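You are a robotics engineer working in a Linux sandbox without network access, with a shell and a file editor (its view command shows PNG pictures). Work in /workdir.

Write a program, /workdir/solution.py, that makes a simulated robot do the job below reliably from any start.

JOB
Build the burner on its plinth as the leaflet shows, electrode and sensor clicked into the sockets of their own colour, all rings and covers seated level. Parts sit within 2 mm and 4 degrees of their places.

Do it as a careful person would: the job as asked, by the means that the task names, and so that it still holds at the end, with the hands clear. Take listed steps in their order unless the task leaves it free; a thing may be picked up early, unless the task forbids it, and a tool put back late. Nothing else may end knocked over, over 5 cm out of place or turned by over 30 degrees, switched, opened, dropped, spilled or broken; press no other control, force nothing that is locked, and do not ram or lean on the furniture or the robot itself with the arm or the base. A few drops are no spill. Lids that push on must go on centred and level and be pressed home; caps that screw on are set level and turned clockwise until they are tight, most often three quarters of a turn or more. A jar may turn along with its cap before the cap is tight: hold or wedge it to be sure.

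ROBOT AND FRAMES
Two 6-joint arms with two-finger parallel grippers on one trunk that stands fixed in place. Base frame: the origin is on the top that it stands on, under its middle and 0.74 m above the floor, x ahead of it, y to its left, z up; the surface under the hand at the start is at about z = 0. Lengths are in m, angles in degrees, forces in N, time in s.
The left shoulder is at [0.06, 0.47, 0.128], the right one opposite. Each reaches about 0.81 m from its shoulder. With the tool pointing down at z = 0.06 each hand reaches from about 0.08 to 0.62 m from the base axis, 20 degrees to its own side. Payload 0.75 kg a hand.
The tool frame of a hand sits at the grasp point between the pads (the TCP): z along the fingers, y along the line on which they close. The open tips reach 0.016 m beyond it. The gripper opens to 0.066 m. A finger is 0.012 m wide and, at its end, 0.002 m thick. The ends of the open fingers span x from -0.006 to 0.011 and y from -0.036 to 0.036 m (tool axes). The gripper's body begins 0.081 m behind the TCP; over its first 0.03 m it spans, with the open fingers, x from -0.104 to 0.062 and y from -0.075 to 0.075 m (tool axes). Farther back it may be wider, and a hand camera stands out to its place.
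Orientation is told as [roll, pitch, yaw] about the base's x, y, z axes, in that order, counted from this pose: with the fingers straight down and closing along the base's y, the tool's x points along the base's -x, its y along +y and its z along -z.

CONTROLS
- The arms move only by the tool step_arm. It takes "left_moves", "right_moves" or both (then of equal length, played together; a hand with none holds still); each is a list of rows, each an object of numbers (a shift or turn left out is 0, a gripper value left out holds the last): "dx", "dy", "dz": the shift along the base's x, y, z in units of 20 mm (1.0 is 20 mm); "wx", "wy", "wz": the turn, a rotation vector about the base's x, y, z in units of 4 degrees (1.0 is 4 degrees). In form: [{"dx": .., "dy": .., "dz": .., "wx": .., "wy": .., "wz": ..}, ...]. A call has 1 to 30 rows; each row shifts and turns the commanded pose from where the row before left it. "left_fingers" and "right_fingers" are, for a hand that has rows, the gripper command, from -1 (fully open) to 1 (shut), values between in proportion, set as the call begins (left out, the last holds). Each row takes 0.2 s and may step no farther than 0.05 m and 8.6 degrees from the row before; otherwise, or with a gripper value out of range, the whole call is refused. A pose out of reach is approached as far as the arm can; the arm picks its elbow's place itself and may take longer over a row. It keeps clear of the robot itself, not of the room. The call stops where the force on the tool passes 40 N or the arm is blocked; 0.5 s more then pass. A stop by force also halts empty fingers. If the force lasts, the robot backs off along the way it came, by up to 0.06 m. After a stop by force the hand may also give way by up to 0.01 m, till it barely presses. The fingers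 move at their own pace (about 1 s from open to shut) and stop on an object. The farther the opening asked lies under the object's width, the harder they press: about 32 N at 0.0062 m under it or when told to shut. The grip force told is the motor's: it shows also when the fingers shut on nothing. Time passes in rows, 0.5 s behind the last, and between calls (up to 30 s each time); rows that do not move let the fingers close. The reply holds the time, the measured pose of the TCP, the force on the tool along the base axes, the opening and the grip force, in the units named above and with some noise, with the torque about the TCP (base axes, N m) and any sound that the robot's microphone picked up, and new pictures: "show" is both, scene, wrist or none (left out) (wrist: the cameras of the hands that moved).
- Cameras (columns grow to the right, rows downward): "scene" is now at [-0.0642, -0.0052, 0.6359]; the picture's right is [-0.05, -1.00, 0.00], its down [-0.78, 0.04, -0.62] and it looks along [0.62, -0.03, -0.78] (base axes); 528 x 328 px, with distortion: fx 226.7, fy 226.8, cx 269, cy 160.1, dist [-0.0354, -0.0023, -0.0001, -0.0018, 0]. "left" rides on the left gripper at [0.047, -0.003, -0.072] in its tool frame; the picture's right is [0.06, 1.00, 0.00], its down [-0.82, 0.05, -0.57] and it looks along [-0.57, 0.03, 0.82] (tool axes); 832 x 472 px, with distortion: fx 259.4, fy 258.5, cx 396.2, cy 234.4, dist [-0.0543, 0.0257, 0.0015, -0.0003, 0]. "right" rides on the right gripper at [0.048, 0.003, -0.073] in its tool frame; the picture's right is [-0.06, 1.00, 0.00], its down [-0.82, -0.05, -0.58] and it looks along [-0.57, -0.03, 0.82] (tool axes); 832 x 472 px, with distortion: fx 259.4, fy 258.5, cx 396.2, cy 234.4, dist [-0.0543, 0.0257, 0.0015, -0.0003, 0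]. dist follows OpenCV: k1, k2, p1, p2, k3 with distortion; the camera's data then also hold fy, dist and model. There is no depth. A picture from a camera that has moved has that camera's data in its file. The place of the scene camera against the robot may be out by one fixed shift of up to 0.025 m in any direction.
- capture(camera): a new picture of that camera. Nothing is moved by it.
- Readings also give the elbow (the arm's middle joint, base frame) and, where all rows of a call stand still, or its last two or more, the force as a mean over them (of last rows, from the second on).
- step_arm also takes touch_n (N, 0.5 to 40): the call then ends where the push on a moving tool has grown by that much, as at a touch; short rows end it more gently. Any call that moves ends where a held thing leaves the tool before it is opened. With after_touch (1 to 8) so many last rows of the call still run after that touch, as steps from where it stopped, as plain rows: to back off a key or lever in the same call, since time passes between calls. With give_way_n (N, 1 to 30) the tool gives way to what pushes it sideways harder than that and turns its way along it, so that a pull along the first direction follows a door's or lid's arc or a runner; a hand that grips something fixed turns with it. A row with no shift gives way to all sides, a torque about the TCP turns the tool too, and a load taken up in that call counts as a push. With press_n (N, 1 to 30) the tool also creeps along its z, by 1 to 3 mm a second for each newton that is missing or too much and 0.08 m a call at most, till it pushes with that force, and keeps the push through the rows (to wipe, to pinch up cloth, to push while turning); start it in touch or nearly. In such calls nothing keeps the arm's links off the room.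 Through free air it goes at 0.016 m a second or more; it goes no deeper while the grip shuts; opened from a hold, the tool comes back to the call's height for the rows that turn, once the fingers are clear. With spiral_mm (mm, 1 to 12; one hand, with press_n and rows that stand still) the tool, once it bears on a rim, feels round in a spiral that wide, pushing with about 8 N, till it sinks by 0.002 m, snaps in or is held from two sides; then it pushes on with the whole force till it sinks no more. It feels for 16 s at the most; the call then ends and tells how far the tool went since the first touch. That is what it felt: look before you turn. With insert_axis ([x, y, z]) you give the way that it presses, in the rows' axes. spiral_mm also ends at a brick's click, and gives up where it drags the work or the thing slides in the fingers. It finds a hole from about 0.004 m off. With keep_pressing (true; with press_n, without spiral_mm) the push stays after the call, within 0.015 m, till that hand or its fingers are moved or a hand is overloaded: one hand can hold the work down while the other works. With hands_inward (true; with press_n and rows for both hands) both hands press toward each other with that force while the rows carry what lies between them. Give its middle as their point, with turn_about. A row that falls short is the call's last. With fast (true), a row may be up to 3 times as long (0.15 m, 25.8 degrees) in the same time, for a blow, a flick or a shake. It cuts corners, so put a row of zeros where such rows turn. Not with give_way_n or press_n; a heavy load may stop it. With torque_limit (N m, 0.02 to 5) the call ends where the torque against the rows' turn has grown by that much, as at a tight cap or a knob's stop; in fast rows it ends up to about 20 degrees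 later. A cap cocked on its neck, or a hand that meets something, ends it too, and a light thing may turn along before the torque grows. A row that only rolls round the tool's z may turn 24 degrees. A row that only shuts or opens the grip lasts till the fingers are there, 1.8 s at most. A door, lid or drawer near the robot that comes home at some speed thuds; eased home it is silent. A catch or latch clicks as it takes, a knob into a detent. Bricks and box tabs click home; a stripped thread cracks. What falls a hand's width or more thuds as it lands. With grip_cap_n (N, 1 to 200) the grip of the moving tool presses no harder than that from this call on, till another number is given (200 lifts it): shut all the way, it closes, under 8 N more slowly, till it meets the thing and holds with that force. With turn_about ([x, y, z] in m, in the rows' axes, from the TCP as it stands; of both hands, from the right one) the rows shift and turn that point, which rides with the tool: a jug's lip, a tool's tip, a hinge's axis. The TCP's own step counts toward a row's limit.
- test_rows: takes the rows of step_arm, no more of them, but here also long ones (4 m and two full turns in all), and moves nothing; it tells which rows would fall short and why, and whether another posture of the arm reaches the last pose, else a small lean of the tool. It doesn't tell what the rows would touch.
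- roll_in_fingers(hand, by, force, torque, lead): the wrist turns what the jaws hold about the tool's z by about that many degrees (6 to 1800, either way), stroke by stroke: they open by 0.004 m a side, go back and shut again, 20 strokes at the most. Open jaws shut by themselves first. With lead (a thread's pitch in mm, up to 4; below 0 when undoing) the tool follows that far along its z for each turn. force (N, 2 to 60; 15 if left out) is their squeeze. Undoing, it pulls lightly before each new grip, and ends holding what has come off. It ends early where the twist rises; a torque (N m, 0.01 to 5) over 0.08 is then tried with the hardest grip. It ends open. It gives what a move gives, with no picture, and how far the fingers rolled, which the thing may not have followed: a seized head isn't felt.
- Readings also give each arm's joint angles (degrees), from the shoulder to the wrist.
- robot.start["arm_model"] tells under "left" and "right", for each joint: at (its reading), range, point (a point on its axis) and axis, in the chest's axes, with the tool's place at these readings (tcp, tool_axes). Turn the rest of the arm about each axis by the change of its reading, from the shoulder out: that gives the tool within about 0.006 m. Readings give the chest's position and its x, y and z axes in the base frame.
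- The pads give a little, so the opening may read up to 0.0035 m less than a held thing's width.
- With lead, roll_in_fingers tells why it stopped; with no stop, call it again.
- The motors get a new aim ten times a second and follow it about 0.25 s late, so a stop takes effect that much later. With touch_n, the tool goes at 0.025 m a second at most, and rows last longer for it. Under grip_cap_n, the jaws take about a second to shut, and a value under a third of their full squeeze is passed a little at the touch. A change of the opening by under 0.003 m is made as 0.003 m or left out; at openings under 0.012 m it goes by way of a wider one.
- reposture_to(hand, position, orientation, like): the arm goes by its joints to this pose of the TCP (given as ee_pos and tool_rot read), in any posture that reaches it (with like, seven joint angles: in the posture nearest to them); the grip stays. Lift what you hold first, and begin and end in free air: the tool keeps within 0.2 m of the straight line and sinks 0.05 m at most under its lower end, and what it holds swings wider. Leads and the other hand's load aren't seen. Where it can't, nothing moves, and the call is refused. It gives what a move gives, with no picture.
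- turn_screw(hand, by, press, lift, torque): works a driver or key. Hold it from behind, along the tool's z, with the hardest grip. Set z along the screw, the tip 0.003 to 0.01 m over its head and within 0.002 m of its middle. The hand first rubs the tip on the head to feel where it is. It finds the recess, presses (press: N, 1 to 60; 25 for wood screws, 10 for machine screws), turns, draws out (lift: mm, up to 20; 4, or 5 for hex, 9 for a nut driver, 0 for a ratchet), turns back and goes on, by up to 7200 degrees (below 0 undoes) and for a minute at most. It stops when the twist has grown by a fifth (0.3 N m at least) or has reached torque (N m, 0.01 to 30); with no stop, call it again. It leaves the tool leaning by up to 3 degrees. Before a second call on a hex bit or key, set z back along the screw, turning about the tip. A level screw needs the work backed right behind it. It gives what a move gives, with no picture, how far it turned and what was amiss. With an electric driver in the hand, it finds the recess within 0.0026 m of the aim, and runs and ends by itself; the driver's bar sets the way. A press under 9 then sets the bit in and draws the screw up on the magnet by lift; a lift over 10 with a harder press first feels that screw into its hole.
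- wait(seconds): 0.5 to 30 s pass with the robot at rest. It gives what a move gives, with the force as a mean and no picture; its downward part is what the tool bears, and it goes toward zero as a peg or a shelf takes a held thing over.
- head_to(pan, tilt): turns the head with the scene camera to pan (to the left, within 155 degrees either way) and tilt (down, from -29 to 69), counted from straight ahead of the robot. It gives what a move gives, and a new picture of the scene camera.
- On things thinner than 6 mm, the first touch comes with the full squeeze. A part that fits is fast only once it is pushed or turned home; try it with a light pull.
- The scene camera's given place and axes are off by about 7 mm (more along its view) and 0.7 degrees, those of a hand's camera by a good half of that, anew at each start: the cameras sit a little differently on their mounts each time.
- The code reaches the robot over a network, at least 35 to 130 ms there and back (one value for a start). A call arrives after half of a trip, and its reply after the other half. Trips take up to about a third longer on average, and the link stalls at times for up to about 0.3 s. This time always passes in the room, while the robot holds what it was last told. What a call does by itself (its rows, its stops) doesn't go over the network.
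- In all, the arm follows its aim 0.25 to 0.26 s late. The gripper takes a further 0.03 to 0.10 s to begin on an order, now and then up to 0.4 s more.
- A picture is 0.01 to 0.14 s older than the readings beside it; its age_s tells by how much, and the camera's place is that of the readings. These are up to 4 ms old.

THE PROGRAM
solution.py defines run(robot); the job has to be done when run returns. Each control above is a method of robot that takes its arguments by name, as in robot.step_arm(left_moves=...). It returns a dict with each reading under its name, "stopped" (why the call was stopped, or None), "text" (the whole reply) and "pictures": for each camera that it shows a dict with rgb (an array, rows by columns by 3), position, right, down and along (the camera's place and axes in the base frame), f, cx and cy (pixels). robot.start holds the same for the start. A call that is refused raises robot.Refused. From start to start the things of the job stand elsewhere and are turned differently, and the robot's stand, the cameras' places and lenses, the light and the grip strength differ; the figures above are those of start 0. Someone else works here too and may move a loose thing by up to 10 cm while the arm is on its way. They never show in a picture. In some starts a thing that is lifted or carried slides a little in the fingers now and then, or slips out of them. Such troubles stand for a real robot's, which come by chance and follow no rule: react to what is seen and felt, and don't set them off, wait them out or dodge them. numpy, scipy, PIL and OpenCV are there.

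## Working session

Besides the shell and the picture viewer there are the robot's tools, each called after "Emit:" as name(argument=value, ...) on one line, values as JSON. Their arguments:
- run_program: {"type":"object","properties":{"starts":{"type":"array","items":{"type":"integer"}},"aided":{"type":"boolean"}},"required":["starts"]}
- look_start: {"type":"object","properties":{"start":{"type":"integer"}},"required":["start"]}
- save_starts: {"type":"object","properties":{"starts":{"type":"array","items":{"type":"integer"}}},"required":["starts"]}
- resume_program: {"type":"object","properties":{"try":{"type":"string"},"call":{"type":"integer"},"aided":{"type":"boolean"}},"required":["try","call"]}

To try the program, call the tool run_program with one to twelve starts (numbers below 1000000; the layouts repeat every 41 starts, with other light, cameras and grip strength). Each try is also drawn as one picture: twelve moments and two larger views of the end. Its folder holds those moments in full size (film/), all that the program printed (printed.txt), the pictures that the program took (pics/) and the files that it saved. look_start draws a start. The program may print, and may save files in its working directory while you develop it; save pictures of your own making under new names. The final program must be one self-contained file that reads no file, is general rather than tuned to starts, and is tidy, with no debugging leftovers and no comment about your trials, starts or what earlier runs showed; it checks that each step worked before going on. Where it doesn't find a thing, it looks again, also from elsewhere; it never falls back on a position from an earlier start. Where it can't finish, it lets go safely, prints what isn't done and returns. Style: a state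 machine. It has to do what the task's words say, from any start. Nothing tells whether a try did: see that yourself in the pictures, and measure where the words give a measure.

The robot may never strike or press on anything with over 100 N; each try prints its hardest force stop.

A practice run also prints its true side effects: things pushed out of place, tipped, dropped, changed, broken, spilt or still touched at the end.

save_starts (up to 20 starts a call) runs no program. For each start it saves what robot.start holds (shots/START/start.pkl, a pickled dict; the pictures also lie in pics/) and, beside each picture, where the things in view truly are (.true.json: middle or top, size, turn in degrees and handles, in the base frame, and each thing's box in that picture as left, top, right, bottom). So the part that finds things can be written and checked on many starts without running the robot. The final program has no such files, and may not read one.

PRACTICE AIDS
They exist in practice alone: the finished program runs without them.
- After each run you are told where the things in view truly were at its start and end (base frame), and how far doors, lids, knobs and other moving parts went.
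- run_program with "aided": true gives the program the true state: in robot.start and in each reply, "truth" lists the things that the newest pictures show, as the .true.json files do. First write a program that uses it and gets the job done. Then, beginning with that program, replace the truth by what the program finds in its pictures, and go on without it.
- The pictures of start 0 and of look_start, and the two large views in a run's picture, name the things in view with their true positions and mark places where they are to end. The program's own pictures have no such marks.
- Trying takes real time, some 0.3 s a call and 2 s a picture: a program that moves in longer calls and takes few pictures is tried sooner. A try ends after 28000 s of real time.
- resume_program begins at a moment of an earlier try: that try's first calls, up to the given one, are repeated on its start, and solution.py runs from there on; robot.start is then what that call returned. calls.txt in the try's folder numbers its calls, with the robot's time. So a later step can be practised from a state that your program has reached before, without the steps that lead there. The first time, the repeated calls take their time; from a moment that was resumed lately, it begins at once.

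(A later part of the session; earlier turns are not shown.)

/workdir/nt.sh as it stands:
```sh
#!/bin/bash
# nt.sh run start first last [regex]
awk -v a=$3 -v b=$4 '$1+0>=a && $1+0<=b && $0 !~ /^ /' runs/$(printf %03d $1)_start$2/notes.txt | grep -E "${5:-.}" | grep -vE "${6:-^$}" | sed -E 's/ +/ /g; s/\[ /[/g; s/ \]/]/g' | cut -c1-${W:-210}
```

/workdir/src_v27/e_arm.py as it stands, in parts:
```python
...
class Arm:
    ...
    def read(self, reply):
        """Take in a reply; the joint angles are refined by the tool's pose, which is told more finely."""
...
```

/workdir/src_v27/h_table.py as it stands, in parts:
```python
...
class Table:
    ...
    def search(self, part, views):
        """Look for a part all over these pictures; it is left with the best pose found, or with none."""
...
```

```bash
cd /workdir && cat src/a_math.py src/b_shape.py src/d_view.py
```

```text
import collections
import copy
import functools
import itertools
import re

import cv2
import numpy as np
from scipy.linalg import eigh
from scipy.optimize import least_squares
from scipy.spatial.transform import Rotation

MM = 0.001
DEG = np.pi / 180
UP = np.array([0.0, 0.0, 1.0])
FINGERS_DOWN = np.diag([-1.0, 1.0, -1.0])


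# ---------------------------------------------------------------- rigid motions

def turn(vector):
    return cv2.Rodrigues(np.asarray(vector, float))[0]


def turn_vector(matrix):
    return Rotation.from_matrix(matrix).as_rotvec()


def pose(place=(0, 0, 0), axes=None):
    result = np.eye(4)
    result[:3, 3] = place
    if axes is not None:
        result[:3, :3] = axes
    return result


def level_pose(x, y, z, yaw=0.0):
    return pose((x, y, z), turn(UP * yaw))


def spun(frame, angles):
    return np.array([frame @ level_pose(0, 0, 0, angle) for angle in angles])


def hand_pose(place, yaw, pitch=0.0):
    return pose(place, turn(UP * yaw) @ turn([0, pitch, 0]) @ FINGERS_DOWN)


def inverse(frame):
    return pose(-frame[:3, :3].T @ frame[:3, 3], frame[:3, :3].T)


def carry(frame, points):
    return np.asarray(points, float) @ frame[:3, :3].T + frame[:3, 3]


def nudged(frame, step):
    """The frame shifted by step[:3] and turned about its origin by step[3:], both in the outer axes."""
    return pose(frame[:3, 3] + step[:3], turn(step[3:]) @ frame[:3, :3])


def shifted(frame, shift):
    return pose(frame[:3, 3] + shift, frame[:3, :3])


def gap(goal, frame):
    """The step for which nudged(frame, step) is the goal; also for stacks of frames."""
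    turned = turn_vector(goal[..., :3, :3] @ np.swapaxes(frame[..., :3, :3], -1, -2))
    return np.concatenate([goal[..., :3, 3] - frame[..., :3, 3], turned], -1)


def cross_matrix(v):
    return np.array([[0, -v[2], v[1]], [v[2], 0, -v[0]], [-v[1], v[0], 0.0]])


def wrap(angle):
    return (angle + np.pi) % (2 * np.pi) - np.pi


def yaw_of(frame):
    return np.arctan2(frame[1, 0], frame[0, 0])


def tilt_of(frame):
    return np.arccos(np.clip(frame[2, 2], -1, 1))


def unit(v):
    return v / (np.linalg.norm(v, axis=-1, keepdims=True) + 1e-12)


def squared_up(columns):
    return Rotation.from_matrix(np.array(columns, float).T).as_matrix()


# ---------------------------------------------------------------- shapes

class Shape:
    """Turned bodies and straight edges, given in mm in a thing's own frame (z up from its foot).

    A body is ((x, y), corners): the place of its axis and the (radius, height) corners of its section.
    A smooth shape shows no edges but its contour.
    """

    def __init__(self, bodies=(), lines=(), smooth=False):
        self.bodies, self.lines, self.smooth = list(bodies), list(lines), smooth
        points, tangents, faces = [], [], []
        for axis, corners in bodies:
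            for (radius, height), following in zip(corners, corners[1:]):
                faces.append((*axis, radius, height, *following))
            for radius, height in set(corners):
                if radius > 0:
                    angle = np.linspace(0, 2 * np.pi, 14 + int(1.4 * radius), endpoint=False)
                    outward = np.c_[np.cos(angle), np.sin(angle), 0 * angle]
                    points.append(outward * radius + (*axis, height))
                    tangents.append(np.cross(UP, outward))
        for start, end in np.array(lines, float):
            count = max(6, int(np.linalg.norm(end - start) / 4))
            points.append(start + np.outer((np.arange(count) + 0.5) / count, end - start))
            tangents.append(np.tile(unit(end - start), (count, 1)))
        self.points = np.vstack(points) * MM
        self.tangents = np.vstack(tangents)
        self.faces = np.array(faces, float).reshape(-1, 6) * MM
        self.height = self.points[:, 2].max()
        self.radius = np.hypot(*self.points[:, :2].T).max()

    def joined(self, other, place):
        """This shape with another one standing on it at that place (mm)."""
        bodies = [(np.add(axis, place[:2]), [(radius, height + place[2]) for radius, height in corners])
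                  for axis, corners in other.bodies]
        return Shape(self.bodies + bodies, self.lines + [np.add(line, place) for line in other.lines])

    def skin(self):
        """Points about a millimetre apart all over the turned faces."""
        found = []
        for x, y, r0, z0, r1, z1 in self.faces:
            for share in np.linspace(0, 1, 3 + int(np.hypot(r1 - r0, z1 - z0) / MM))[1:-1]:
                radius, height = r0 + share * (r1 - r0), z0 + share * (z1 - z0)
                angle = np.linspace(0, 2 * np.pi, 4 + int(6 * radius / MM), endpoint=False)
                found.append(np.c_[x + radius * np.cos(angle), y + radius * np.sin(angle), height + 0 * angle])
        return np.vstack(found)

    def flanks(self, eye):
        """Points along the contours of the outer walls, as seen from the eye."""
        found = [np.zeros((0, 3))]
        for x, y, radius, low, upper_radius, high in self.faces:
            distance = np.hypot(eye[0] - x, eye[1] - y)
            if radius == upper_radius and high - low > 4 * MM and distance > 1.2 * radius:
                heights = np.arange(low + MM, high - MM / 2, 1.5 * MM)
                for side in (-1, 1):
                    angle = np.arctan2(eye[1] - y, eye[0] - x) + side * np.arccos(radius / distance)
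                    found.append(np.outer(heights, UP) + (x + radius * np.cos(angle), y + radius * np.sin(angle), 0))
        return np.vstack(found)

    def hides(self, points, eye):
        """Which of the points lie behind one of the faces, as seen from the eye."""
        way = unit(eye - points)
        x, y, r0, z0, r1, z1 = self.faces.T
        px, py, pz = points[:, :1] - x, points[:, 1:2] - y, points[:, 2:] - z0
        wx, wy, wz = way[:, :1], way[:, 1:2], way[:, 2:] + 1e-9
        rise = np.where(z1 == z0, 1e-6, z1 - z0)
        slope = (r1 - r0) / rise
        radius, growth = r0 + slope * pz, slope * wz
        a = wx * wx + wy * wy - growth * growth
        b = px * wx + py * wy - radius * growth
        square = b * b - a * (px * px + py * py - radius * radius)
        hidden = np.zeros(len(points), bool)
        for sign in (-1, 1):
            distance = (sign * np.sqrt(np.abs(square)) - b) / a
            share = (pz + distance * wz) / rise
            hidden |= ((square > 0) & (distance > 0.5 * MM) & (share >= 0) & (share <= 1)).any(1)
        return hidden

    def outline(self, eye):
        """The edge points that can be seen from the eye, with their tangents."""
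        flanks = self.flanks(eye)
        points = np.vstack([self.points, flanks])
        tangents = np.vstack([self.tangents, np.tile(UP, (len(flanks), 1))])
        shown = ~self.hides(points, eye)
        if self.smooth:
            shown &= ~self.hides(points, 2 * points - eye)
        return points[shown], tangents[shown]


def rectangle(half_x, half_y, height):
    corners = [(half_x * a, half_y * b, height) for a, b in ((1, 1), (-1, 1), (-1, -1), (1, -1))]
    return list(zip(corners, corners[1:] + corners[:1]))

# ---------------------------------------------------------------- pictures

class View:
    """A picture, its lens and the camera's frame (x right, y down, z ahead)."""

    def __init__(self, picture):
        self.image = cv2.GaussianBlur(np.asarray(picture['rgb'], np.float32), (0, 0), 0.5)
        self.focus = np.array([picture['f'], picture.get('fy', picture['f'])])
        self.middle = np.array([picture['cx'], picture['cy']])
        self.distortion = picture.get('dist', [0.0] * 5)
        self.frame = pose(picture['position'], squared_up([picture[name] for name in ('right', 'down', 'along')]))
        self.grain = float(np.median(np.linalg.norm(np.diff(self.image[::4], axis=1), axis=2)))
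        self.hiders = []
        self.mask([])

    def mask(self, polygons):
        """Leave these polygons and the picture's border out of all searching."""
        self.open = np.pad(np.ones(np.array(self.image.shape[:2]) - 8, np.uint8), 4)
        for polygon in polygons:
            cv2.fillPoly(self.open, [np.int32(polygon)], 0)
            cv2.polylines(self.open, [np.int32(polygon)], True, 0, 9)
        self.brightness = float(np.median(self.image[::4, ::4][self.open[::4, ::4] > 0].mean(1)))
        self._slants = None

    def behind(self, *hiders):
        """This picture with things (shape, frame) that hide what lies behind them."""
        view = copy.copy(self)
        view.hiders = list(hiders)
        return view

    def seen_from(self, frame):
        """This picture with its camera told in that frame."""
        view = copy.copy(self)
        view.frame = inverse(frame) @ self.frame
        view.hiders = [(shape, inverse(frame) @ place) for shape, place in self.hiders]
        return view

    def pixels(self, points):
        """Pixels of points in the base frame; points outside the lens's cone come out far off the picture."""
        local = (points - self.frame[:3, 3]) @ self.frame[:3, :3]
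        depth = np.maximum(local[..., 2], 1e-3)
        x, y = local[..., 0] / depth, local[..., 1] / depth
        k1, k2, p1, p2, k3 = self.distortion
        r2 = x * x + y * y
        scale = 1 + r2 * (k1 + r2 * (k2 + r2 * k3))
        plane = np.stack([x * scale + 2 * p1 * x * y + p2 * (r2 + 2 * x * x),
                          y * scale + 2 * p2 * x * y + p1 * (r2 + 2 * y * y)], -1)
        return np.where((r2 < 4)[..., None], plane * self.focus + self.middle, -1e3)

    def edge_pixels(self, points, tangents):
        """Pixels of edge points, the edges' normals in the picture, and how long a metre of edge looks."""
        pixels = self.pixels(points)
        along = (self.pixels(points + 1e-4 * tangents) - pixels) / 1e-4
        return pixels, unit(along)[..., ::-1] * (1, -1), np.linalg.norm(along, axis=-1)

    def shows(self, pixels):
        columns = np.clip(np.round(pixels[..., 0]), 0, self.open.shape[1] - 1).astype(int)
        rows = np.clip(np.round(pixels[..., 1]), 0, self.open.shape[0] - 1).astype(int)
        return self.open[rows, columns] > 0

    def unhidden(self, points, hiders):
        """Which points in the base frame this picture shows, with these things in the way."""
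        shown = self.shows(self.pixels(points))
        for hider, place in hiders:
            shown &= ~hider.hides(carry(inverse(place), points), carry(inverse(place), self.frame[:3, 3]))
        return shown

    def outline(self, shape, frame):
        """The shape's edge points and tangents that this picture shows, in the shape's frame."""
        points, tangents = shape.outline(carry(inverse(frame), self.frame[:3, 3]))
        shown = self.unhidden(carry(frame, points), self.hiders)
        return points[shown], tangents[shown]

    def colours(self, shape, frame):
        """The picture's colours at points of the shape's skin that it shows."""
        points = carry(frame, shape.skin[np.linspace(0, len(shape.skin) - 1, 400).astype(int)])
        pixels = self.pixels(points[self.unhidden(points, self.hiders + [(shape, frame)])])
        return sample(self.image, pixels[None])[0] if len(pixels) else np.zeros((0, 3))

    def slants(self):
        """For each pixel the doubled angle of its edge as a vector, of length 0 (no edge) to 1 (a clear one)."""
        if self._slants is None:
            self._slants = edge_slants(self.image, self.grain) * self.open[..., None]
        return self._slants

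    def nearest_edges(self, pixels, normals, reach):
        """How far along each normal the nearest edge lies (px), and how clear it is (0 to 1)."""
        steps = np.arange(-reach - 1, reach + 1.01, 0.25)
        tangents = normals[:, ::-1] * (-1, 1)
        across = pixels[:, None] + normals[:, None] * steps[:, None]
        profile = sum(sample(self.image, across + k * tangents[:, None], cv2.INTER_CUBIC)
                      for k in (-1.5, -0.5, 0.5, 1.5)) / 4
        slope = np.linalg.norm(profile[:, 4:] - profile[:, :-4], axis=2)
        before, here, after = slope[:, :-2], slope[:, 1:-1], slope[:, 2:]
        steps = steps[3:-3]
        peaks = np.where((here > after) & (here >= before), np.maximum(here - 1.2 * self.grain - 0.5, 0), 0)
        best = np.arange(len(pixels)), np.argmax(np.sqrt(peaks) * np.exp(-0.5 * (steps / reach) ** 2), axis=1)
        bend = before[best] - 2 * here[best] + after[best] - 1e-9
        offsets = steps[best[1]] + 0.25 * np.clip(0.5 * (before[best] - after[best]) / bend, -1, 1)
        return offsets, peaks[best] / (peaks[best] + 4)


def sample(image, pixels, method=cv2.INTER_LINEAR):
    return cv2.remap(image, pixels.astype(np.float32), None, method, borderMode=cv2.BORDER_CONSTANT)


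def edge_slants(image, grain):
    smooth = cv2.GaussianBlur(image, (0, 0), 0.8)
    gx, gy = cv2.Sobel(smooth, cv2.CV_32F, 1, 0) / 8, cv2.Sobel(smooth, cv2.CV_32F, 0, 1) / 8
    xx, yy, xy = (gx * gx).sum(2), (gy * gy).sum(2), (gx * gy).sum(2)
    return np.dstack([xx - yy, 2 * xy]) / (xx + yy + (2 + grain) ** 2)[..., None]


# ---------------------------------------------------------------- fitting shapes to pictures

# How far (px) the rounds of a fit look for edges.
WIDE, CLOSE, FINE = (8, 7, 6, 5, 4, 3, 2, 1.5), (4, 3, 2, 2, 1.5, 1.5), (2, 1.5, 1.5)


class Sighting:
    """Where a shape was found, how well that is known, and how much of its outline was met by edges."""

    def __init__(self, frame, certainty, match, count):
        self.frame, self.certainty, self.match, self.count = frame, certainty, match, count


def edge_equations(shape, frame, view, reach):
    """For each outline point: its motion across its edge per step of the frame, the way to go, and a weight."""
    points, tangents = view.outline(shape, frame)
    if not len(points):
        return np.zeros((0, 6)), np.zeros(0), np.zeros(0)
    points = carry(frame, points)
    pixels, normals, _ = view.edge_pixels(points, tangents @ frame[:3, :3].T)
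    offsets, weights = view.nearest_edges(pixels, normals, reach)
    by_shift = np.stack([((view.pixels(points + 1e-5 * axis) - pixels) * normals).sum(1) / 1e-5
                         for axis in np.eye(3)], 1)
    return np.hstack([by_shift, np.cross(points - frame[:3, 3], by_shift)]), offsets, weights


def fit(shape, guess, views, spread, reaches=CLOSE):
    """Draw the shape's outline onto the pictures' edges; spread is the guess's doubt along and about x, y, z."""
    frame, prior = guess, np.diag(np.asarray(spread, float) ** -2.0)
    for reach in reaches:
        rows, offsets, weights = (np.concatenate(column) for column in
                                  zip(*[edge_equations(shape, frame, view, reach) for view in views]))
        step = np.zeros(6)
        for width in (1.0, 0.6, 0.4, 0.3, 0.25):
            trust = weights / (1 + ((offsets - rows @ step) / (width * reach)) ** 2)
            certainty = (rows * trust[:, None]).T @ rows
            step = np.linalg.solve(certainty + prior, rows.T @ (trust * offsets) + prior @ gap(guess, frame))
        frame = nudged(frame, step)
    met = weights * np.exp(-((offsets - rows @ step) / 0.7) ** 2)
    ways = unit(rows[:, :3])
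    met_by_way = eigh((ways * met[:, None]).T @ ways, ways.T @ ways + 1e-3 * np.eye(3), eigvals_only=True)
    return Sighting(frame, certainty, np.prod(np.abs(met_by_way)) ** (1 / 3), len(met))


def edge_scores(shape, frames, views, most_points=120):
    """For each of many frames that are much alike, how well the shape's outline runs along edges there."""
    scores, count = np.zeros(len(frames)), 10
    for view in views:
        points, tangents = view.outline(shape, frames[len(frames) // 2])
        if len(points):
            some = np.linspace(0, len(points) - 1, min(most_points, len(points))).astype(int)
            axes = frames[:, :3, :3].transpose(0, 2, 1)
            pixels, normals, _ = view.edge_pixels(points[some] @ axes + frames[:, None, :3, 3], tangents[some] @ axes)
            slants = sample(view.slants(), pixels)
            nx, ny = normals[..., 0], normals[..., 1]
            scores += (slants[..., 0] * (nx * nx - ny * ny) + slants[..., 1] * 2 * nx * ny).sum(1)
            count += len(some)
    return scores / count


def best_fit(shape, frames, views, spread, keep=3, reaches=CLOSE):
    """The best of the fits that start from the likeliest frames."""
    likeliest = frames[np.argsort(-edge_scores(shape, frames, views))[:keep]]
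    return max((fit(shape, frame, views, spread, reaches) for frame in likeliest), key=lambda sighting: sighting.match)


def grid(width, step, third=0.0, third_step=1.0):
    """Vectors on a grid that reaches out by width in x and y, and by third in z."""
    lines = [np.arange(-round(w / s), round(w / s) + 1) * s for w, s in ((width, step), (width, step), (third, third_step))]
    return np.array(list(itertools.product(*lines)))


def around(frame, shifts=((0, 0, 0),), turns=((0, 0, 0),), height=0.0):
    """The frame, turned in each way about its point at that height, and shifted in each way."""
    axes = Rotation.from_rotvec(np.array(turns, float)).as_matrix() @ frame[:3, :3]
    frames = np.tile(np.eye(4), (len(axes), len(shifts), 1, 1))
    frames[..., :3, :3] = axes[:, None]
    frames[..., :3, 3] = (carry(frame, UP * height) - axes[:, :, 2] * height)[:, None] + shifts
    return frames.reshape(-1, 4, 4)


# ---------------------------------------------------------------- the table seen from above

class Chart:
    """A grid over the part of the table that the arms work on; rows run along x, columns along y."""

    def __init__(self, step):
        self.step, self.corner = step, np.array([0.04, -0.72])
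        self.places = self.corner + step * np.moveaxis(np.mgrid[:int(0.62 / step), :int(1.38 / step)], 0, -1)

    def cells(self, points):
        cells = np.round((points[..., :2] - self.corner) / self.step).astype(int)
        return tuple(np.moveaxis(np.clip(cells, 0, np.array(self.places.shape[:2]) - 1), -1, 0))

    def laid(self, view, height):
        """The picture as laid onto the level plane at that height, and where it shows that plane."""
        pixels = view.pixels(np.dstack([self.places, np.full(self.places.shape[:2], height)]))
        return sample(view.image, pixels), view.shows(pixels)

    def spots(self, shape, frames, views, keep, region=True):
        """The likeliest poses of a shape that stands like one of the frames, but anywhere in the region."""
        layers = functools.cache(lambda level: self.edges(views, level * 4 * MM))
        scores = np.array([self.votes(shape, frame, layers) for frame in frames])
        return [shifted(frames[scores[:, row, column].argmax()], (*self.places[row, column], 0))
                for row, column in self.peaks(scores.max(0), keep, region)]

    def blobs(self, shape, floor, views, keep, region):
        """The places where something of the size of the lying shape stands out most by its colour from all round it."""
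        colours, cover, height = 0, 1e-3, floor + shape.radius
        for view in views:
            image, shown = self.laid(view, height)
            colours, cover = colours + shown[..., None] * np.log(image / view.brightness + 0.1), cover + shown[..., None]
        colours = cv2.GaussianBlur(np.float32(colours / cover), (0, 0), 0.4 * shape.radius / self.step)
        colours -= 0.8 * colours.mean(2, keepdims=True)
        reach, ways = (shape.height / 2 + 0.012) / self.step, np.arange(0, 360, 30) * DEG
        contrasts = [np.linalg.norm(colours - np.roll(colours, (int(reach * np.cos(way)), int(reach * np.sin(way))), (0, 1)), axis=2)
                     for way in ways]
        return [np.append(self.places[row, column], height)
                for row, column in self.peaks(np.min(contrasts, 0), keep, region & (cover[..., 0] > 1))]

    @staticmethod
    def peaks(scores, keep, region):
        """The cells of the highest local peaks in the region."""
        cells = np.argwhere(region & (scores == cv2.dilate(scores, np.ones((15, 15)))))
        return cells[np.argsort(-scores[tuple(cells.T)])[:keep]]

    def votes(self, shape, frame, layers):
        """For each cell, how well the outline of the shape, shifted there, runs along edges."""
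        points, tangents = shape.outline(carry(inverse(frame), UP * 0.4))
        points, tangents = carry(frame, points), tangents @ frame[:3, :3].T
        levels = np.round(points[:, 2] / (4 * MM)).astype(int)
        size = int(np.abs(points[:, :2]).max() / self.step) + 1
        cells = np.round(points[:, :2] / self.step).astype(int) + size
        doubled = 2 * np.arctan2(tangents[:, 1], tangents[:, 0])
        weights = np.c_[np.cos(doubled), -np.sin(doubled), np.ones(len(doubled))]
        votes = np.zeros((3,) + self.places.shape[:2], np.float32)
        for level in set(levels):
            kernel = np.zeros((2 * size + 1, 2 * size + 1, 3), np.float32)
            np.add.at(kernel, tuple(cells[levels == level].T), weights[levels == level])
            for k in range(3):
                votes[k] += cv2.filter2D(layers(level)[k], -1, kernel[..., k], borderType=cv2.BORDER_CONSTANT)
        return (votes[0] + votes[1]) / (votes[2] + 0.4 * len(points))

    def edges(self, views, height):
        """The sums over the pictures of both parts of their edges' slants at that height, and of their cover."""
        total = np.zeros((3,) + self.places.shape[:2], np.float32)
        for view in views:
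            image, shown = self.laid(view, height)
            shown = cv2.erode(np.uint8(shown), np.ones((3, 3)))
            total += np.moveaxis(np.dstack([edge_slants(image, view.grain), shown]), -1, 0) * shown
        return total
```

```bash
cd /workdir && grep -nE "SETBACK|heard|!!|== " runs/027_start57/notes.txt | head -70 | cut -c1-200
```

```text
1:0 0.0 == calibrate None
70:48 84.0 == survey None
90:74 111.7 == choose None
92:74 111.7 == inspect spark electrode
96:80 143.6 == grasp spark electrode
103:88 153.7 == lift spark electrode
105:91 157.4 == bring spark electrode
110:94 162.3 == align spark electrode
118:104 171.1 == insert spark electrode
121:108 175.7 == centre spark electrode
122:108 175.7 == release spark electrode
126:112 181.2 == verify spark electrode
131:118 186.7 == choose spark electrode
132:118 186.7 == latch spark electrode
144:132 205.2 heard ['heard: snap'] 1
147:135 208.8 == choose spark electrode
149:135 208.8 == inspect flame sensor
154:144 221.7 == grasp flame sensor
161:152 232.1 == lift flame sensor
163:155 236.2 == bring flame sensor
168:158 240.7 == align flame sensor
179:171 252.3 == insert flame sensor
188:205 280.8 == centre flame sensor
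189:205 280.8 == release flame sensor
193:209 286.4 == verify flame sensor
198:215 292.0 SETBACK it is not on its seat
199:215 292.0 == survey flame sensor
219:243 322.7 == choose flame sensor
221:243 322.7 == inspect flame sensor
225:249 359.3 SETBACK it is not where it was seen
226:249 359.3 == survey flame sensor
246:278 391.5 == choose flame sensor
248:278 391.5 == inspect flame sensor
252:284 428.7 SETBACK it is not where it was seen
253:284 428.7 == survey flame sensor
273:312 460.5 == choose flame sensor
275:312 460.5 == inspect flame sensor
279:318 498.7 SETBACK it is not where it was seen
280:318 498.7 == survey flame sensor
300:347 529.9 == choose flame sensor
302:347 529.9 == inspect flame sensor
307:355 570.0 SETBACK it is not where it was seen
308:355 570.0 == survey flame sensor
328:384 602.3 == choose flame sensor
330:384 602.3 == inspect flame sensor
334:390 639.8 SETBACK it is not where it was seen
335:390 639.8 == survey flame sensor
355:419 670.5 == choose flame sensor
357:419 670.5 == inspect flame sensor
361:425 707.7 SETBACK it is not where it was seen
362:425 707.7 == survey flame sensor
382:454 738.0 == choose flame sensor
384:454 738.0 == inspect flame sensor
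389:462 777.8 SETBACK it is not where it was seen
390:462 777.8 == survey flame sensor
410:491 809.5 == choose flame sensor
412:491 809.5 == inspect flame sensor
416:497 846.2 SETBACK it is not where it was seen
417:497 846.2 == survey flame sensor
437:526 878.6 == choose flame sensor
439:526 878.6 == inspect flame sensor
444:534 918.9 == grasp flame sensor
453:562 960.2 !! stopped in row 2 (left hand): the force on the tool passed its limit at 40 N (the readings are from after the stop); the commanded pose is now the measured one []
456:563 962.2 SETBACK the fingers do not get round it
457:563 962.2 == survey flame sensor
477:592 993.6 == choose flame sensor
479:592 993.6 == inspect flame sensor
483:598 1031.2 == grasp flame sensor
487:603 1043.1 SETBACK it was moved
488:603 1043.1 == give_up flame sensor
```

```bash
cd /workdir && ls runs/027_start57 runs/027_start57/film; cat sh.py | head -40; cat t24.py | head -40
```

```text
runs/027_start57:
cal.pkl
calls.txt
drawn.pkl
film
film.png
log.pkl
notes.txt
pics
printed.txt
solution.py

runs/027_start57/film:
00_0s.png
01_31s.png
02_63s.png
03_100s.png
04_162s.png
05_201s.png
06_283s.png
07_372s.png
08_560s.png
09_809s.png
10_909s.png
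11_1049s.png
# sh.py run:start:first:last ... [cols] : overlays drawn by the program between these calls
import sys,pickle,glob,numpy as np,cv2
from lg import tile,crop,ld
A=sys.argv[1:];cols=int(A.pop()) if ':' not in A[-1] else 5;W=1700//cols;ims=[];lab=[]
for spec in A:
    r,st,a,b=map(int,spec.split(':'));d=f'runs/{r:03d}_start{st}';L=ld(r,st);D=pickle.load(open(d+'/drawn.pkl','rb'))
    for call,side,pts,c,r in D:
        if a<=call<=b:
            w=2*r*1.15;sc=W/w;im=L[call][2]['pictures'][side]['rgb']
            im=np.ascontiguousarray((255*(crop(np.float32(im),*c,w,w,sc,False).clip(0,255)/255)**.65).astype(np.uint8))
            for p in pts: cv2.circle(im,tuple(int(x) for x in (p-c+w/2)*sc*16),12,(0,255,255),-1,cv2.LINE_AA,4)
            ims.append(im[::-1,::-1]);lab.append(f'{st}:{call}')
    del L
tile(ims,cols,labels=lab)
# side by side: raw and overlay for given calls
import sys,pickle,numpy as np,cv2
from lg import tile,crop,ld
ims=[]
for spec in sys.argv[1:]:
    r,st,call,k=map(int,spec.split(':'));L=ld(r,st);D=[d for d in pickle.load(open(f'runs/{r:03d}_start{st}/drawn.pkl','rb')) if d[0]==call]
    _,side,pts,c,rad=D[k];w=2*rad*1.05;sc=420/w
    im=np.ascontiguousarray((255*(crop(np.float32(L[call][2]['pictures'][side]['rgb']),*c,w,w,sc,False).clip(0,255)/200).clip(0,1)**.55).astype(np.uint8));ims.append(im[::-1,::-1].copy())
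    for p in pts: cv2.circle(im,tuple(int(x) for x in (p-c+w/2)*sc*16),12,(0,255,255),-1,cv2.LINE_AA,4)
    ims.append(im[::-1,::-1])
tile(ims,4)
```

```bash
cd /workdir && W=330 ./nt.sh 27 57 135 250; cat runs/027_start57/calls.txt | sed -n 150,212p | cut -c1-150 | head -5
```

```text
135 208.8 == choose spark electrode
135 208.8 plans [(1.0, 'right', 6, 24), (1.1, 'right', 6, 24), (1.1, 'right', 6, 24), (1.1, 'right', 12, 24)]
135 208.8 == inspect flame sensor
138 215.0 swing left [-0. 3.7 -11.4][1.73 1.85 -0.07] q [17. -34. 116. -1. 96. 18.]
140 217.5 swing right [3.5 1.3 5.4][-0.35 -1.3 0.51] q [-4. -8. 125. 23. 66. -32.]
143 220.9 swing right [2.1 2.1 4.][0.22 -1.06 0.23] q [32. -8. 125. -20. 66. 23.]
144 221.7 inspect 0.43 [0.59 0.7] [-0.035 0.525 -2.485] [0.356 -0.39 0.011] 0.9
144 221.7 == grasp flame sensor
144 221.7 plans [(1.0, 'right', 6, 24), (1.1, 'right', 6, 24), (1.1, 'right', 12, 24), (1.1, 'right', 6, 24)]
146 224.5 swing right [2.5 0.4 0.5][0.16 -0.2 0.21] q [15. -10. 122. 1. 64. 4.]
149 228.1 last look 0.49 0.53 [0.67 0.67] [0.5 -0.7 -0.4][-1.06 -0.45 0.01]
151 231.1 hover 0.5 0 drag 1.35
151 231.1 reach [0.4 -0.5 -0.5][-0.15 -0.01 -0.16]
152 232.1 grip 0 0.0088
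152 232.1 == lift flame sensor
155 236.2 hold 0.49 65 [-0.8 -0.1 -0.4][-0.02 1.01 0.] slid 0.51 [-0.9 -0. -0.8][-0.04 0.4 0.]
155 236.2 == bring flame sensor
155 236.2 seats [0.1 0.1 0.1]
157 239.9 swing right [-1.2 -0.5 10.1][0.92 -0.49 -0.54] q [58. 32. 63. 0. 81. 2.]
158 240.7 hold 0.28 64 [-0.3 -0. -0.1][0.08 -0.34 -0.01] slid 0.43 [-1.5 0. 2.2][-0.11 3.23 0.02]
158 240.7 plinth 0.64 536 [-0.4 0.1 -0.3][-0.1 0.04 0.18]
158 240.7 == align flame sensor
162 245.0 hover -2.2 2 drag 1.23
164 246.6 hold 0.42 66 [-0.1 0. -0.1][-0.08 -0.81 0.01] slid 0.4 [3.6 0. -2.7][0.05 2.42 -0.01]
164 246.6 plinth 0.58 450 [-0.2 0. 0.5][0.09 -0.07 -0.02]
165 247.5 steer (2.3, 0.9) 34 (0.2, 1.0) [0.2 0.1 -0.][-0.93 0.95 -0.12]
166 248.3 hold 0.44 66 [-0.1 -0. -0.1][-0.04 -0.75 0.01] slid 0.44 [-0.1 -0. -0.1][-0.04 -0.75 0.01]
166 248.3 plinth 0.56 461 [0.1 -0. -0.][0. -0.04 -0.]
170 251.5 steer (0.7, 1.1) 4 (1.3, 1.2) 34 (1.1, 1.2) 34 (0.9, 0.9) 3 (0.8, 0.9) [0.3 0.7 -0.][-0.72 0.9 -0.16]
171 252.3 hold 0.41 66 [-0.1 -0.1 -0.1][0.01 -0.58 -0.] slid 0.34 [4.7 -0. -1.5][0.01 5.8 -0.]
171 252.3 plinth 0.57 457 [-0.1 0.1 0.1][-0.04 0.01 -0.]
171 252.3 aligned [-0.1 0.4 14.5][1.25 1.18 0.18]
171 252.3 == insert flame sensor
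173 255.8 sink [0.96, 0.07] [-7.7 -12.1 7.4]
173 255.8 sunk [2.5 -0.2 5.1][0.61 0.09 0.19]
188 267.5 stir 15 0.36
189 268.4 sink [0.0] [-1.5 -2. 13.2]
189 268.4 sunk [0.1 1.2 4.6][0.84 0.28 0.17]
204 280.0 stir failed 0.07
205 280.8 sink [0.02] [-0.7 -2.6 10.]
205 280.8 sunk [0.1 1.2 3.4][0.67 0.36 0.12]
205 280.8 == centre flame sensor
205 280.8 == release flame sensor
206 281.9 relaxed [-0. 1.1 3.5][0.72 0.45 0.12] [7.4 11.2 5.3]
207 282.8 grip 0.0242 0.0248
207 282.8 let go [0.4 0.8 2.2][0.68 0.4 0.13] [5.9 8.5 2.6]
209 286.4 == verify flame sensor
211 288.2 swing right [-1.7 0.5 1.4][-0.01 -0.47 0.25] q [48. 30. 67. 21. 81. -18.]
214 291.3 swing right [0.5 -1.1 -4.2][-0.08 0.09 -0.27] q [68. 29. 67. -19. 81. 9.]
215 292.0 plinth 0.62 884 [0.3 -0.1 -0.6][0.05 -0.08 0.02]
215 292.0 verify 0.03 [0.63 0.28] [2.7 0.4 -2.1][-4.61 -5.41 0.06] level 0.23 [1.813 1.219 -3.68]
215 292.0 SETBACK it is not on its seat
215 292.0 == survey flame sensor
217 296.4 swing right [0.9 0.3 -10.3][-1.08 0.99 0.13] q [15. -33. 116. 2. 98. 11.]
219 299.2 swing left [1. 0.7 7.6][-1.2 -0.51 -0.36] q [60. 4. 81. 6. 101. 62.]
222 302.4 swing left [2.8 0.3 -5.3][0.57 0.33 0.04] q [50. -24. 107. 2. 100. 50.]
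225 305.2 swing left [-1.2 -0.5 5.][-0.31 -0.92 0.33] q [33. -7. 93. -2. 95. 33.]
228 307.4 swing left [-0.2 -0.9 -1.9][0.02 0.02 0.] q [36. -11. 97. -11. 82. 36.]
231 310.5 swing left [0.4 -0.4 -3.1][0.69 1.12 0.04] q [17. -34. 117. -2. 95. 17.]
233 313.5 swing right [-1.2 -2.3 7.8][0.87 -0.46 0.1] q [58. 4. 81. 10. 103. 56.]
236 316.6 swing right [0.6 1.4 -2.4][-0.1 0.18 0.5] q [47. -24. 107. 5. 101. 44.]
239 319.4 swing right [-0.2 -1.5 3.9][0.27 -0.97 -0.23] q [32. -6. 92. 1. 97. 28.]
242 321.9 swing right [0.2 0.7 0.1][-0.09 0.06 -0.23] q [34. -11. 97. -7. 83. 30.]
243 322.7 find plinth 0.56 [-0.4 0.5 -0.4][0.04 0.28 -0.05]
243 322.7 fixtures 3 0.24 [0.224 -0. 0.]
243 322.7 search black ring 0.53 (array([0.348, -0.478, 0.013]), 9)
243 322.7 search spoked head 0.58 (array([0.341, 0.233, 0.023]), 0)
243 322.7 search brass ring 0.47 (array([0.267, 0.404, 0.018]), 12)
243 322.7 search black cover 0.61 (array([0.278, -0.193, 0.017]), 2)
243 322.7 search brass crown 0.53 (array([0.402, -0.299, 0.021]), 1)
243 322.7 search mixing tube 0.5 (array([0.193, 0.149, 0.029]), 1)
243 322.7 search flame sensor 0.26 (array([0.378, -0.117, 0.026]), 92)
243 322.7 == choose flame sensor
243 322.7 plans [(34.2, 'right', 60, 24), (35.6, 'right', 60, 24), (39.3, 'right', 55, 24), (42.1, 'right', 55, 24)]
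243 322.7 == inspect flame sensor
245 355.5 swing right [1.2 2.4 10.6][0.3 -0.57 0.28] q [36. 21. 88. 22. 69. -23.]
248 358.6 swing right [-1.1 -3.2 4.][0.33 -0.05 -0.51] q [59. 22. 87. -20. 70. 14.]
249 359.3 inspect 0.25 [0.35 0.56] [1.712 1.303 -2.256] [0.403 -0.115 0.024] 90.5
249 359.3 SETBACK it is not where it was seen
249 359.3 == survey flame sensor
150 228.9 s step_arm
151 231.1 s step_arm
152 232.1 s step_arm
153 233.4 s step_arm
154 235.4 s step_arm
```

```bash
cd /workdir && python3 sh.py 27:57:144:215 5
```

```text
(no output)
```

View /workdir/v/a.png

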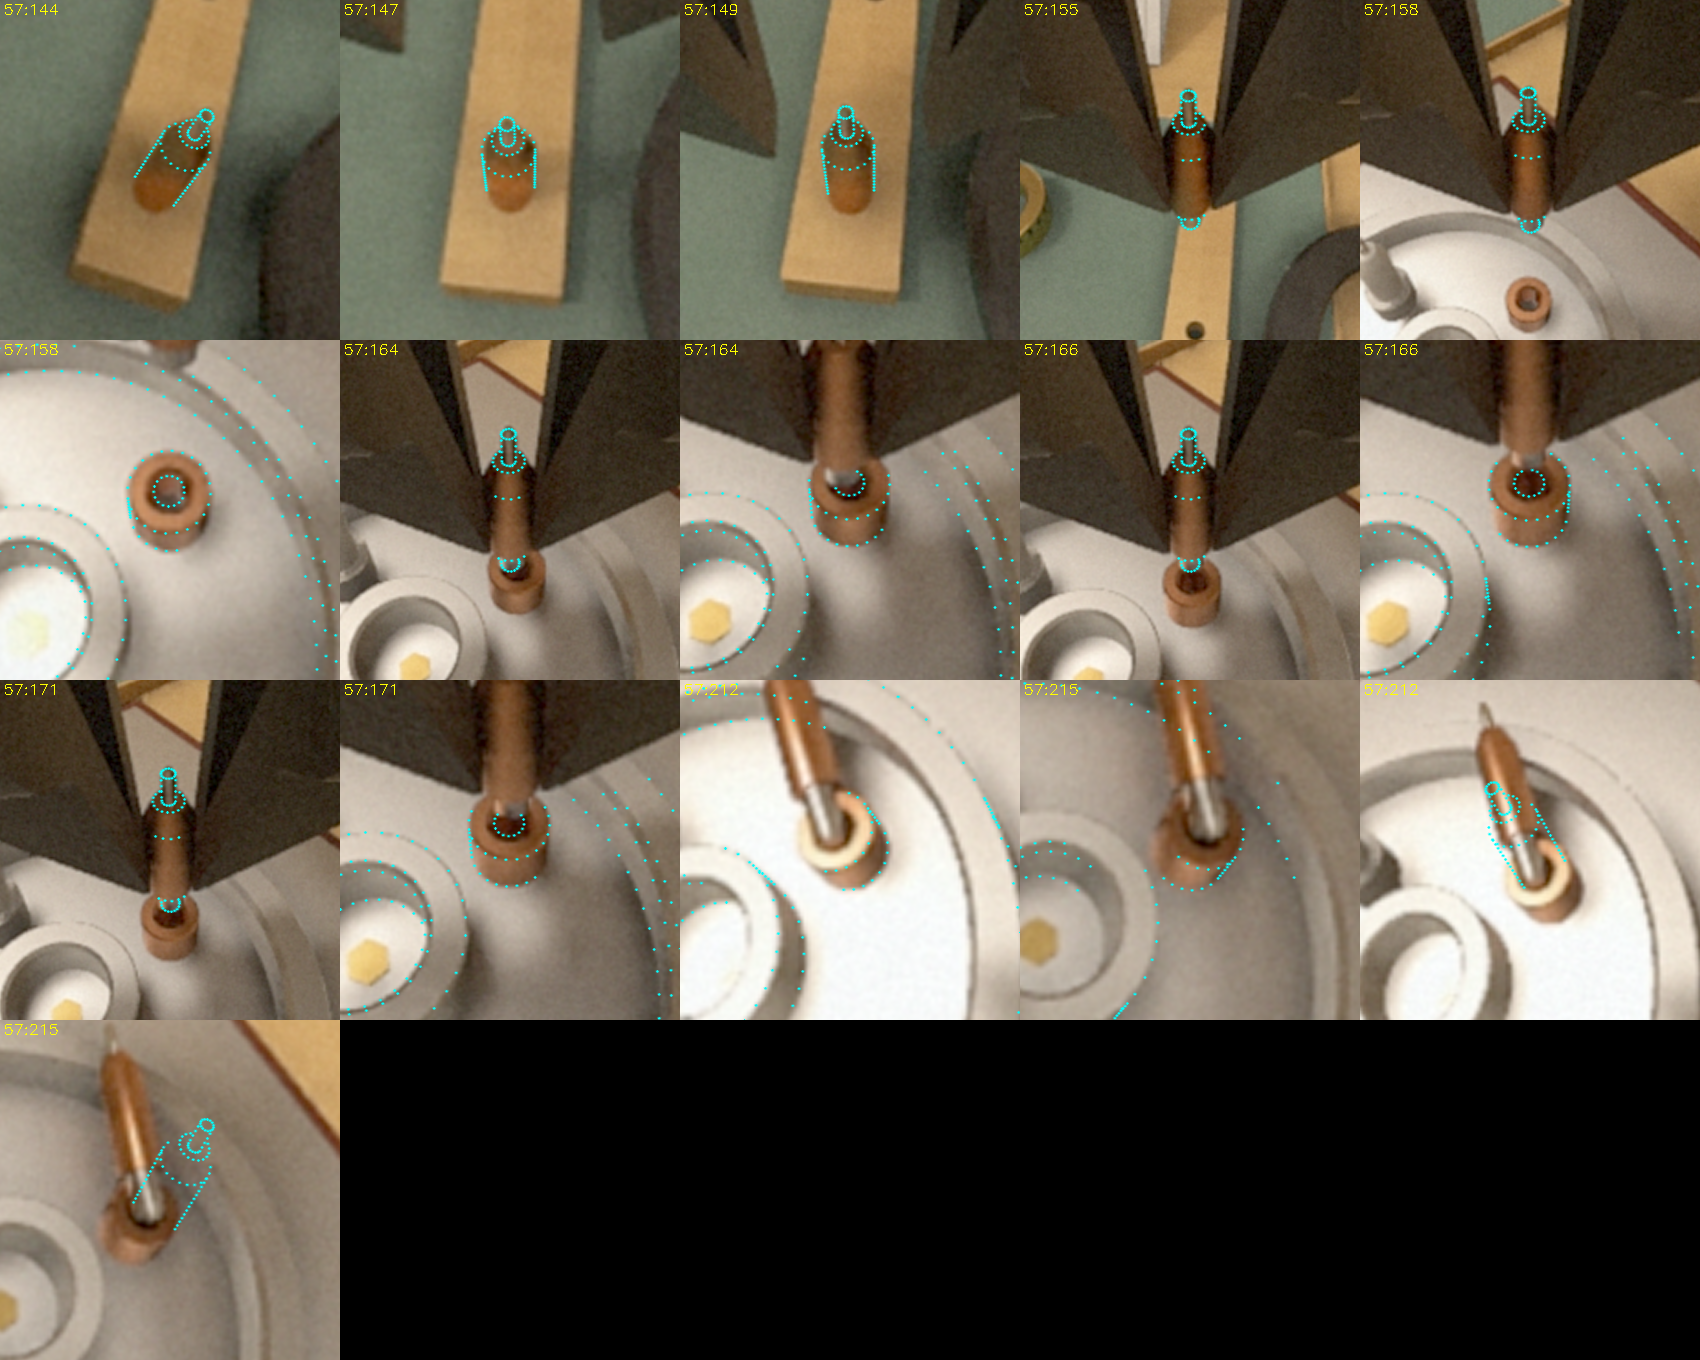

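```bash
cd /workdir && cat > t50.py <<'E'
import sys,glob,re
for r in sys.argv[1:]:
  for d in sorted(glob.glob(f'runs/{int(r):03d}_start*')):
    L=open(d+'/notes.txt').read().split('\n');on=False;s=''
    for l in L:
        if re.search(r'== lift (spark|flame)',l): slid=''
        if re.search(r'hold .* slid',l):
            m=re.search(r'hold (\S+) \d+ (\[.*?\]\[.*?\]) slid (\S+) (\[.*?\]\[.*?\])',l)
            if m and float(m[3])>float(m[1])+.08: slid='SLID'
        if re.search(r'== insert (spark|flame)',l): on=True;s=d[5:]+' '+l.split()[0]+' '+l.split()[-1][:4]+' '+slid+' '
        elif on and '==' in l and 'centre' not in l and 'release' not in l: on=False;print(s,'->',l.split()[3])
        elif on and ('sunk' in l or 'let go' in l): s+=re.sub(' +',' ',re.search(r'\[.*?\]',l)[0])+('L ' if 'let' in l else ' ')
        elif on and 'stir' in l: s+='stir'+l.split()[3]+' '
E
python3 t50.py 23 25 27
```

```text
023_start45 98 elec SLID [-0.2 0.2 1.6] [-0.2 0.3 1.6]L  -> verify
023_start45 165 sens SLID [ 0.1 -0.2 0.2] [ 0.1 -0.4 0.2]L  -> verify
023_start49 98 elec  [-1.2 -2.5 8. ] stir3 [-0.3 -1.2 0.3] [ 0.3 -0.2 -1.5]L  -> verify
023_start49 171 sens SLID [0.2 0.1 0.4] [ 0.5 1. -2.1]L  -> verify
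023_start52 98 elec SLID [-0.2 0.2 1.9] [0.5 1. 0.6]L  -> verify
023_start52 173 sens  [-0.6 0.1 0.2] [ 0.6 0.5 -0.9]L  -> verify
023_start54 92 elec  [-0.1 0.1 0.9] [ 0.7 -0.5 -0.4]L  -> verify
023_start54 169 sens  [-1.1 0.2 0.1] [-1.5 -0.3 0.1]L  -> verify
023_start56 98 elec  [ 0.6 0.7 -0.6] [ 1.4 0.7 -0.4]L  -> verify
023_start56 173 sens  [-0.4 -0. 2.5] [-2. -1.4 0.4]L  -> verify
023_start59 116 elec SLID [0.3 0.1 8.3] stir1 [-0.4 0.1 1.3] [ 0.1 -0.4 1.7]L  -> verify
023_start59 192 sens  [ 0.5 -0.1 7.1] stir1 [-1.1 0.2 0.4] [-0.9 0.4 -0.9]L  -> verify
023_start60 102 elec  [-1.2 0.9 6.6] stir2 [-2.3 0.9 2.3] [-1.4 1.1 0.2]L  -> verify
023_start60 175 sens  [-0.2 0.5 0.7] [-0.3 0.7 0.5]L  -> verify
023_start63 115 elec  [-1.2 0.6 2.2] [-0.7 0.5 1. ]L  -> verify
023_start63 184 sens  [-1. 0.5 -0.7] [-1.7 0.2 -0.5]L  -> verify
023_start65 102 elec SLID [-0.1 0. 1.1] [0.1 0.2 1.1]L  -> verify
023_start65 174 sens  [ 0.7 -0.6 0.6] [ 0.8 -0.4 0.7]L  -> verify
023_start69 99 elec SLID [-0.4 -0.2 1.2] [-0.1 -0.1 0.6]L  -> verify
023_start69 432 sens SLID [-1.1 -0. -0.8] [-1.1 -0.2 -0.9]L  -> verify
023_start73 101 elec  [-2.2 2.6 12.1] stirfailed  -> withdraw
023_start73 129 elec SLID [-0.9 0.5 1.5] [-0.7 -0.2 1.1]L  -> verify
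023_start73 193 sens SLID [-0.2 -0.3 2.4] [1.3 0.1 0.9]L  -> verify
023_start80 105 elec  [-0.4 0.2 2.4] [-0.7 -0.4 0.8]L  -> verify
023_start80 185 sens  [-0.5 0.3 0.4] [-1.1 0.4 0.4]L  -> verify
025_start102 110 elec SLID [-2. -0.7 9.6] stir6 [0.5 1.5 0.5] [-0.9 1.3 -0.9]L  -> verify
025_start102 169 sens  [0.6 0.8 2.5] [-1.1 -0.8 -1.1]L  -> verify
025_start41 101 elec  [ 0.8 -0.5 0.3] [ 0.3 -1.2 -0.3]L  -> verify
025_start41 160 sens SLID [ 1.3 -0. 0.2] [ 0.3 1. -1.7]L  -> verify
025_start42 108 elec  [-0.8 0.1 0.7] [ 0.5 0. -0.4]L  -> verify
025_start42 173 sens  [ 0.3 -0.5 7.6] stir1 [-1.2 0.7 -0.1] [-1.1 0.7 0.1]L  -> verify
025_start43 108 elec SLID [-0.9 0.1 1.8] [-0.7 -0. 1.8]L  -> verify
025_start43 177 sens  [-1.6 2. 8.3] stir2 [-2.8 2.3 1.1] [-1.9 2. -0.7]L  -> verify
025_start44 108 elec SLID [-0.1 -0.2 1. ] [-0. -0.8 0.9]L  -> verify
025_start44 174 sens SLID [0.6 0.4 4.1] stir6 [-2.1 2.1 -0.7] [-1.6 1.7 -1.6]L  -> verify
025_start46 102 elec  [-0.4 0.3 0.2] [-0.6 -0.2 0.2]L  -> verify
025_start46 165 sens  [-1.4 1.1 -0.4] [-0.2 0.2 -2. ]L  -> verify
025_start47 103 elec SLID [-0.4 0.1 1.4] [-1. 0. 1.2]L  -> verify
025_start47 167 sens SLID [-0.7 -0.2 5. ] stir1 [-2. 0.7 -2.1] [-2.3 -0.1 -2.3]L  -> verify
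025_start48 106 elec  [ 0. -0.9 7.8] stir7 [-3.7 1.5 0.8] [-2.5 1. -1.3]L  -> verify
025_start48 185 sens  [-0.8 0.6 -0.7] [-1.1 0.7 -1.3]L  -> verify
025_start50 110 elec  [-0.8 0.5 1.1] [ 1.6 -0.3 -1.4]L  -> verify
025_start50 178 sens  [-0.3 0.1 -0.2] [-0.3 0.4 -0.2]L  -> verify
025_start51 109 elec  [-0.3 0.3 8. ] stir1 [-1.4 -2.6 3.9] stirfailed [-1.9 -3.3 -0.1] [-1.1 -1.5 -1.2]L  -> verify
025_start51 180 sens  [-0.3 -0.5 5.7] stir1 [-0.7 -1.1 -0.7] [-0.8 -1.5 -1.2]L  -> verify
025_start53 104 elec SLID [-1.7 0.8 5.6] stir1 [-2.3 1. -1. ] [-2.5 0.8 -1. ]L  -> verify
025_start53 175 sens SLID [ 0.6 -0.7 8.7] stir1 [-1.1 0.7 1.5] [-1.3 1. 0.2]L  -> verify
025_start61 104 elec  [ 0.1 -0.4 2.5] [0.3 0. 2.2]L  -> verify
025_start61 162 sens  [-1.4 -1.3 7.7] stir2 [0.2 0.8 2.1] [ 0.4 1. -0.7]L  -> verify
027_start143 102 elec  [-0.4 0. 0.6] [-0.9 -0.9 -1.8]L  -> verify
027_start143 156 sens  [-0.8 -0.2 7.7] stir1 [ 0.9 1.6 -0.7] [ 1. 1.1 -1.8]L  -> verify
027_start184 102 elec  [0.3 0.8 1.3] [0.6 0.9 1.1]L  -> verify
027_start184 162 sens SLID [0.2 0.1 2.2] [-0.3 -0.5 -0.6]L  -> verify
027_start225 101 elec  [1.3 1.2 6.6] stir3 [ 0.6 1.2 -0.1] [ 0.3 1. -0.3]L  -> verify
027_start225 166 sens  [0.5 0.4 6.7] stir1 [1.3 1.5 0.9] [ 0.8 -1.6 -2.5]L  -> verify
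027_start55 102 elec  [ 0.2 -0.7 7.4] stir1 [-1.8 0.9 -1.3] [-2. 1. -2.9]L  -> verify
027_start55 164 sens  [ 0.6 -0.1 0.8] [ 2. -0.9 -1.4]L  -> verify
027_start57 104 elec SLID [-0.3 0.2 1.2] [-0.2 -0. -0.1]L  -> verify
027_start57 171 sens SLID [ 2.5 -0.2 5.1] stir15 [0.1 1.2 4.6] stirfailed [0.1 1.2 3.4] [0.4 0.8 2.2]L  -> verify
027_start58 101 elec  [-0.5 -0. 0.6] [-0.4 0.8 -1.2]L  -> verify
027_start58 167 sens SLID [0.5 0.2 0.8] [ 0.2 1.4 -0.1]L  -> verify
027_start62 110 elec  [-0.4 -0.1 -0.3] [-0.6 0.4 -0.3]L  -> verify
027_start62 185 sens  [-0.9 1. 5.7] stir1 [-1.8 1.2 -1. ] [-0.4 1.3 -0.9]L  -> verify
027_start64 103 elec  [0.4 0. 7.7] stir1 [-0.8 0.1 0.4] [-1.9 0.1 0.3]L  -> verify
027_start64 165 sens  [ 0.3 -0.2 1.3] [ 0.1 -0.3 1.4]L  -> verify
027_start66 108 elec  [-1.5 0.9 8.1] stirfailed [ 2.8 -0.5 7.4]  -> withdraw
027_start66 146 elec SLID [0.7 0.1 7.7] stir1 [0.7 0.1 1.4] [ 1.5 -0.5 0.9]L  -> verify
027_start66 203 sens SLID [ 0.7 -1.8 0.9] [ 0.5 -1.9 -0.7]L  -> verify
027_start67 102 elec  [-1. 0.2 0.2] [-0.5 0.4 2.4]L  -> verify
027_start67 174 sens  [-0.4 -1.4 6.9] stir6 [-2.5 1.7 -2.3] [-1.6 1.4 -3. ]L  -> verify
027_start68 102 elec SLID [-1. 0.1 0.8] [ 0.2 -0.5 -2. ]L  -> verify
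027_start68 167 sens  [-0.8 -0.4 0.2] [-0.4 -0.4 0.2]L  -> verify
027_start70 102 elec  [-0.6 1.9 8.8] stir2 [0.8 0. 0.8] [ 0.8 -0.2 0.1]L  -> verify
027_start70 160 sens  [0.6 1.3 6.3] stir1 [ 2.1 0.1 -1.4] [ 2. 0.2 -1.5]L  -> verify
```

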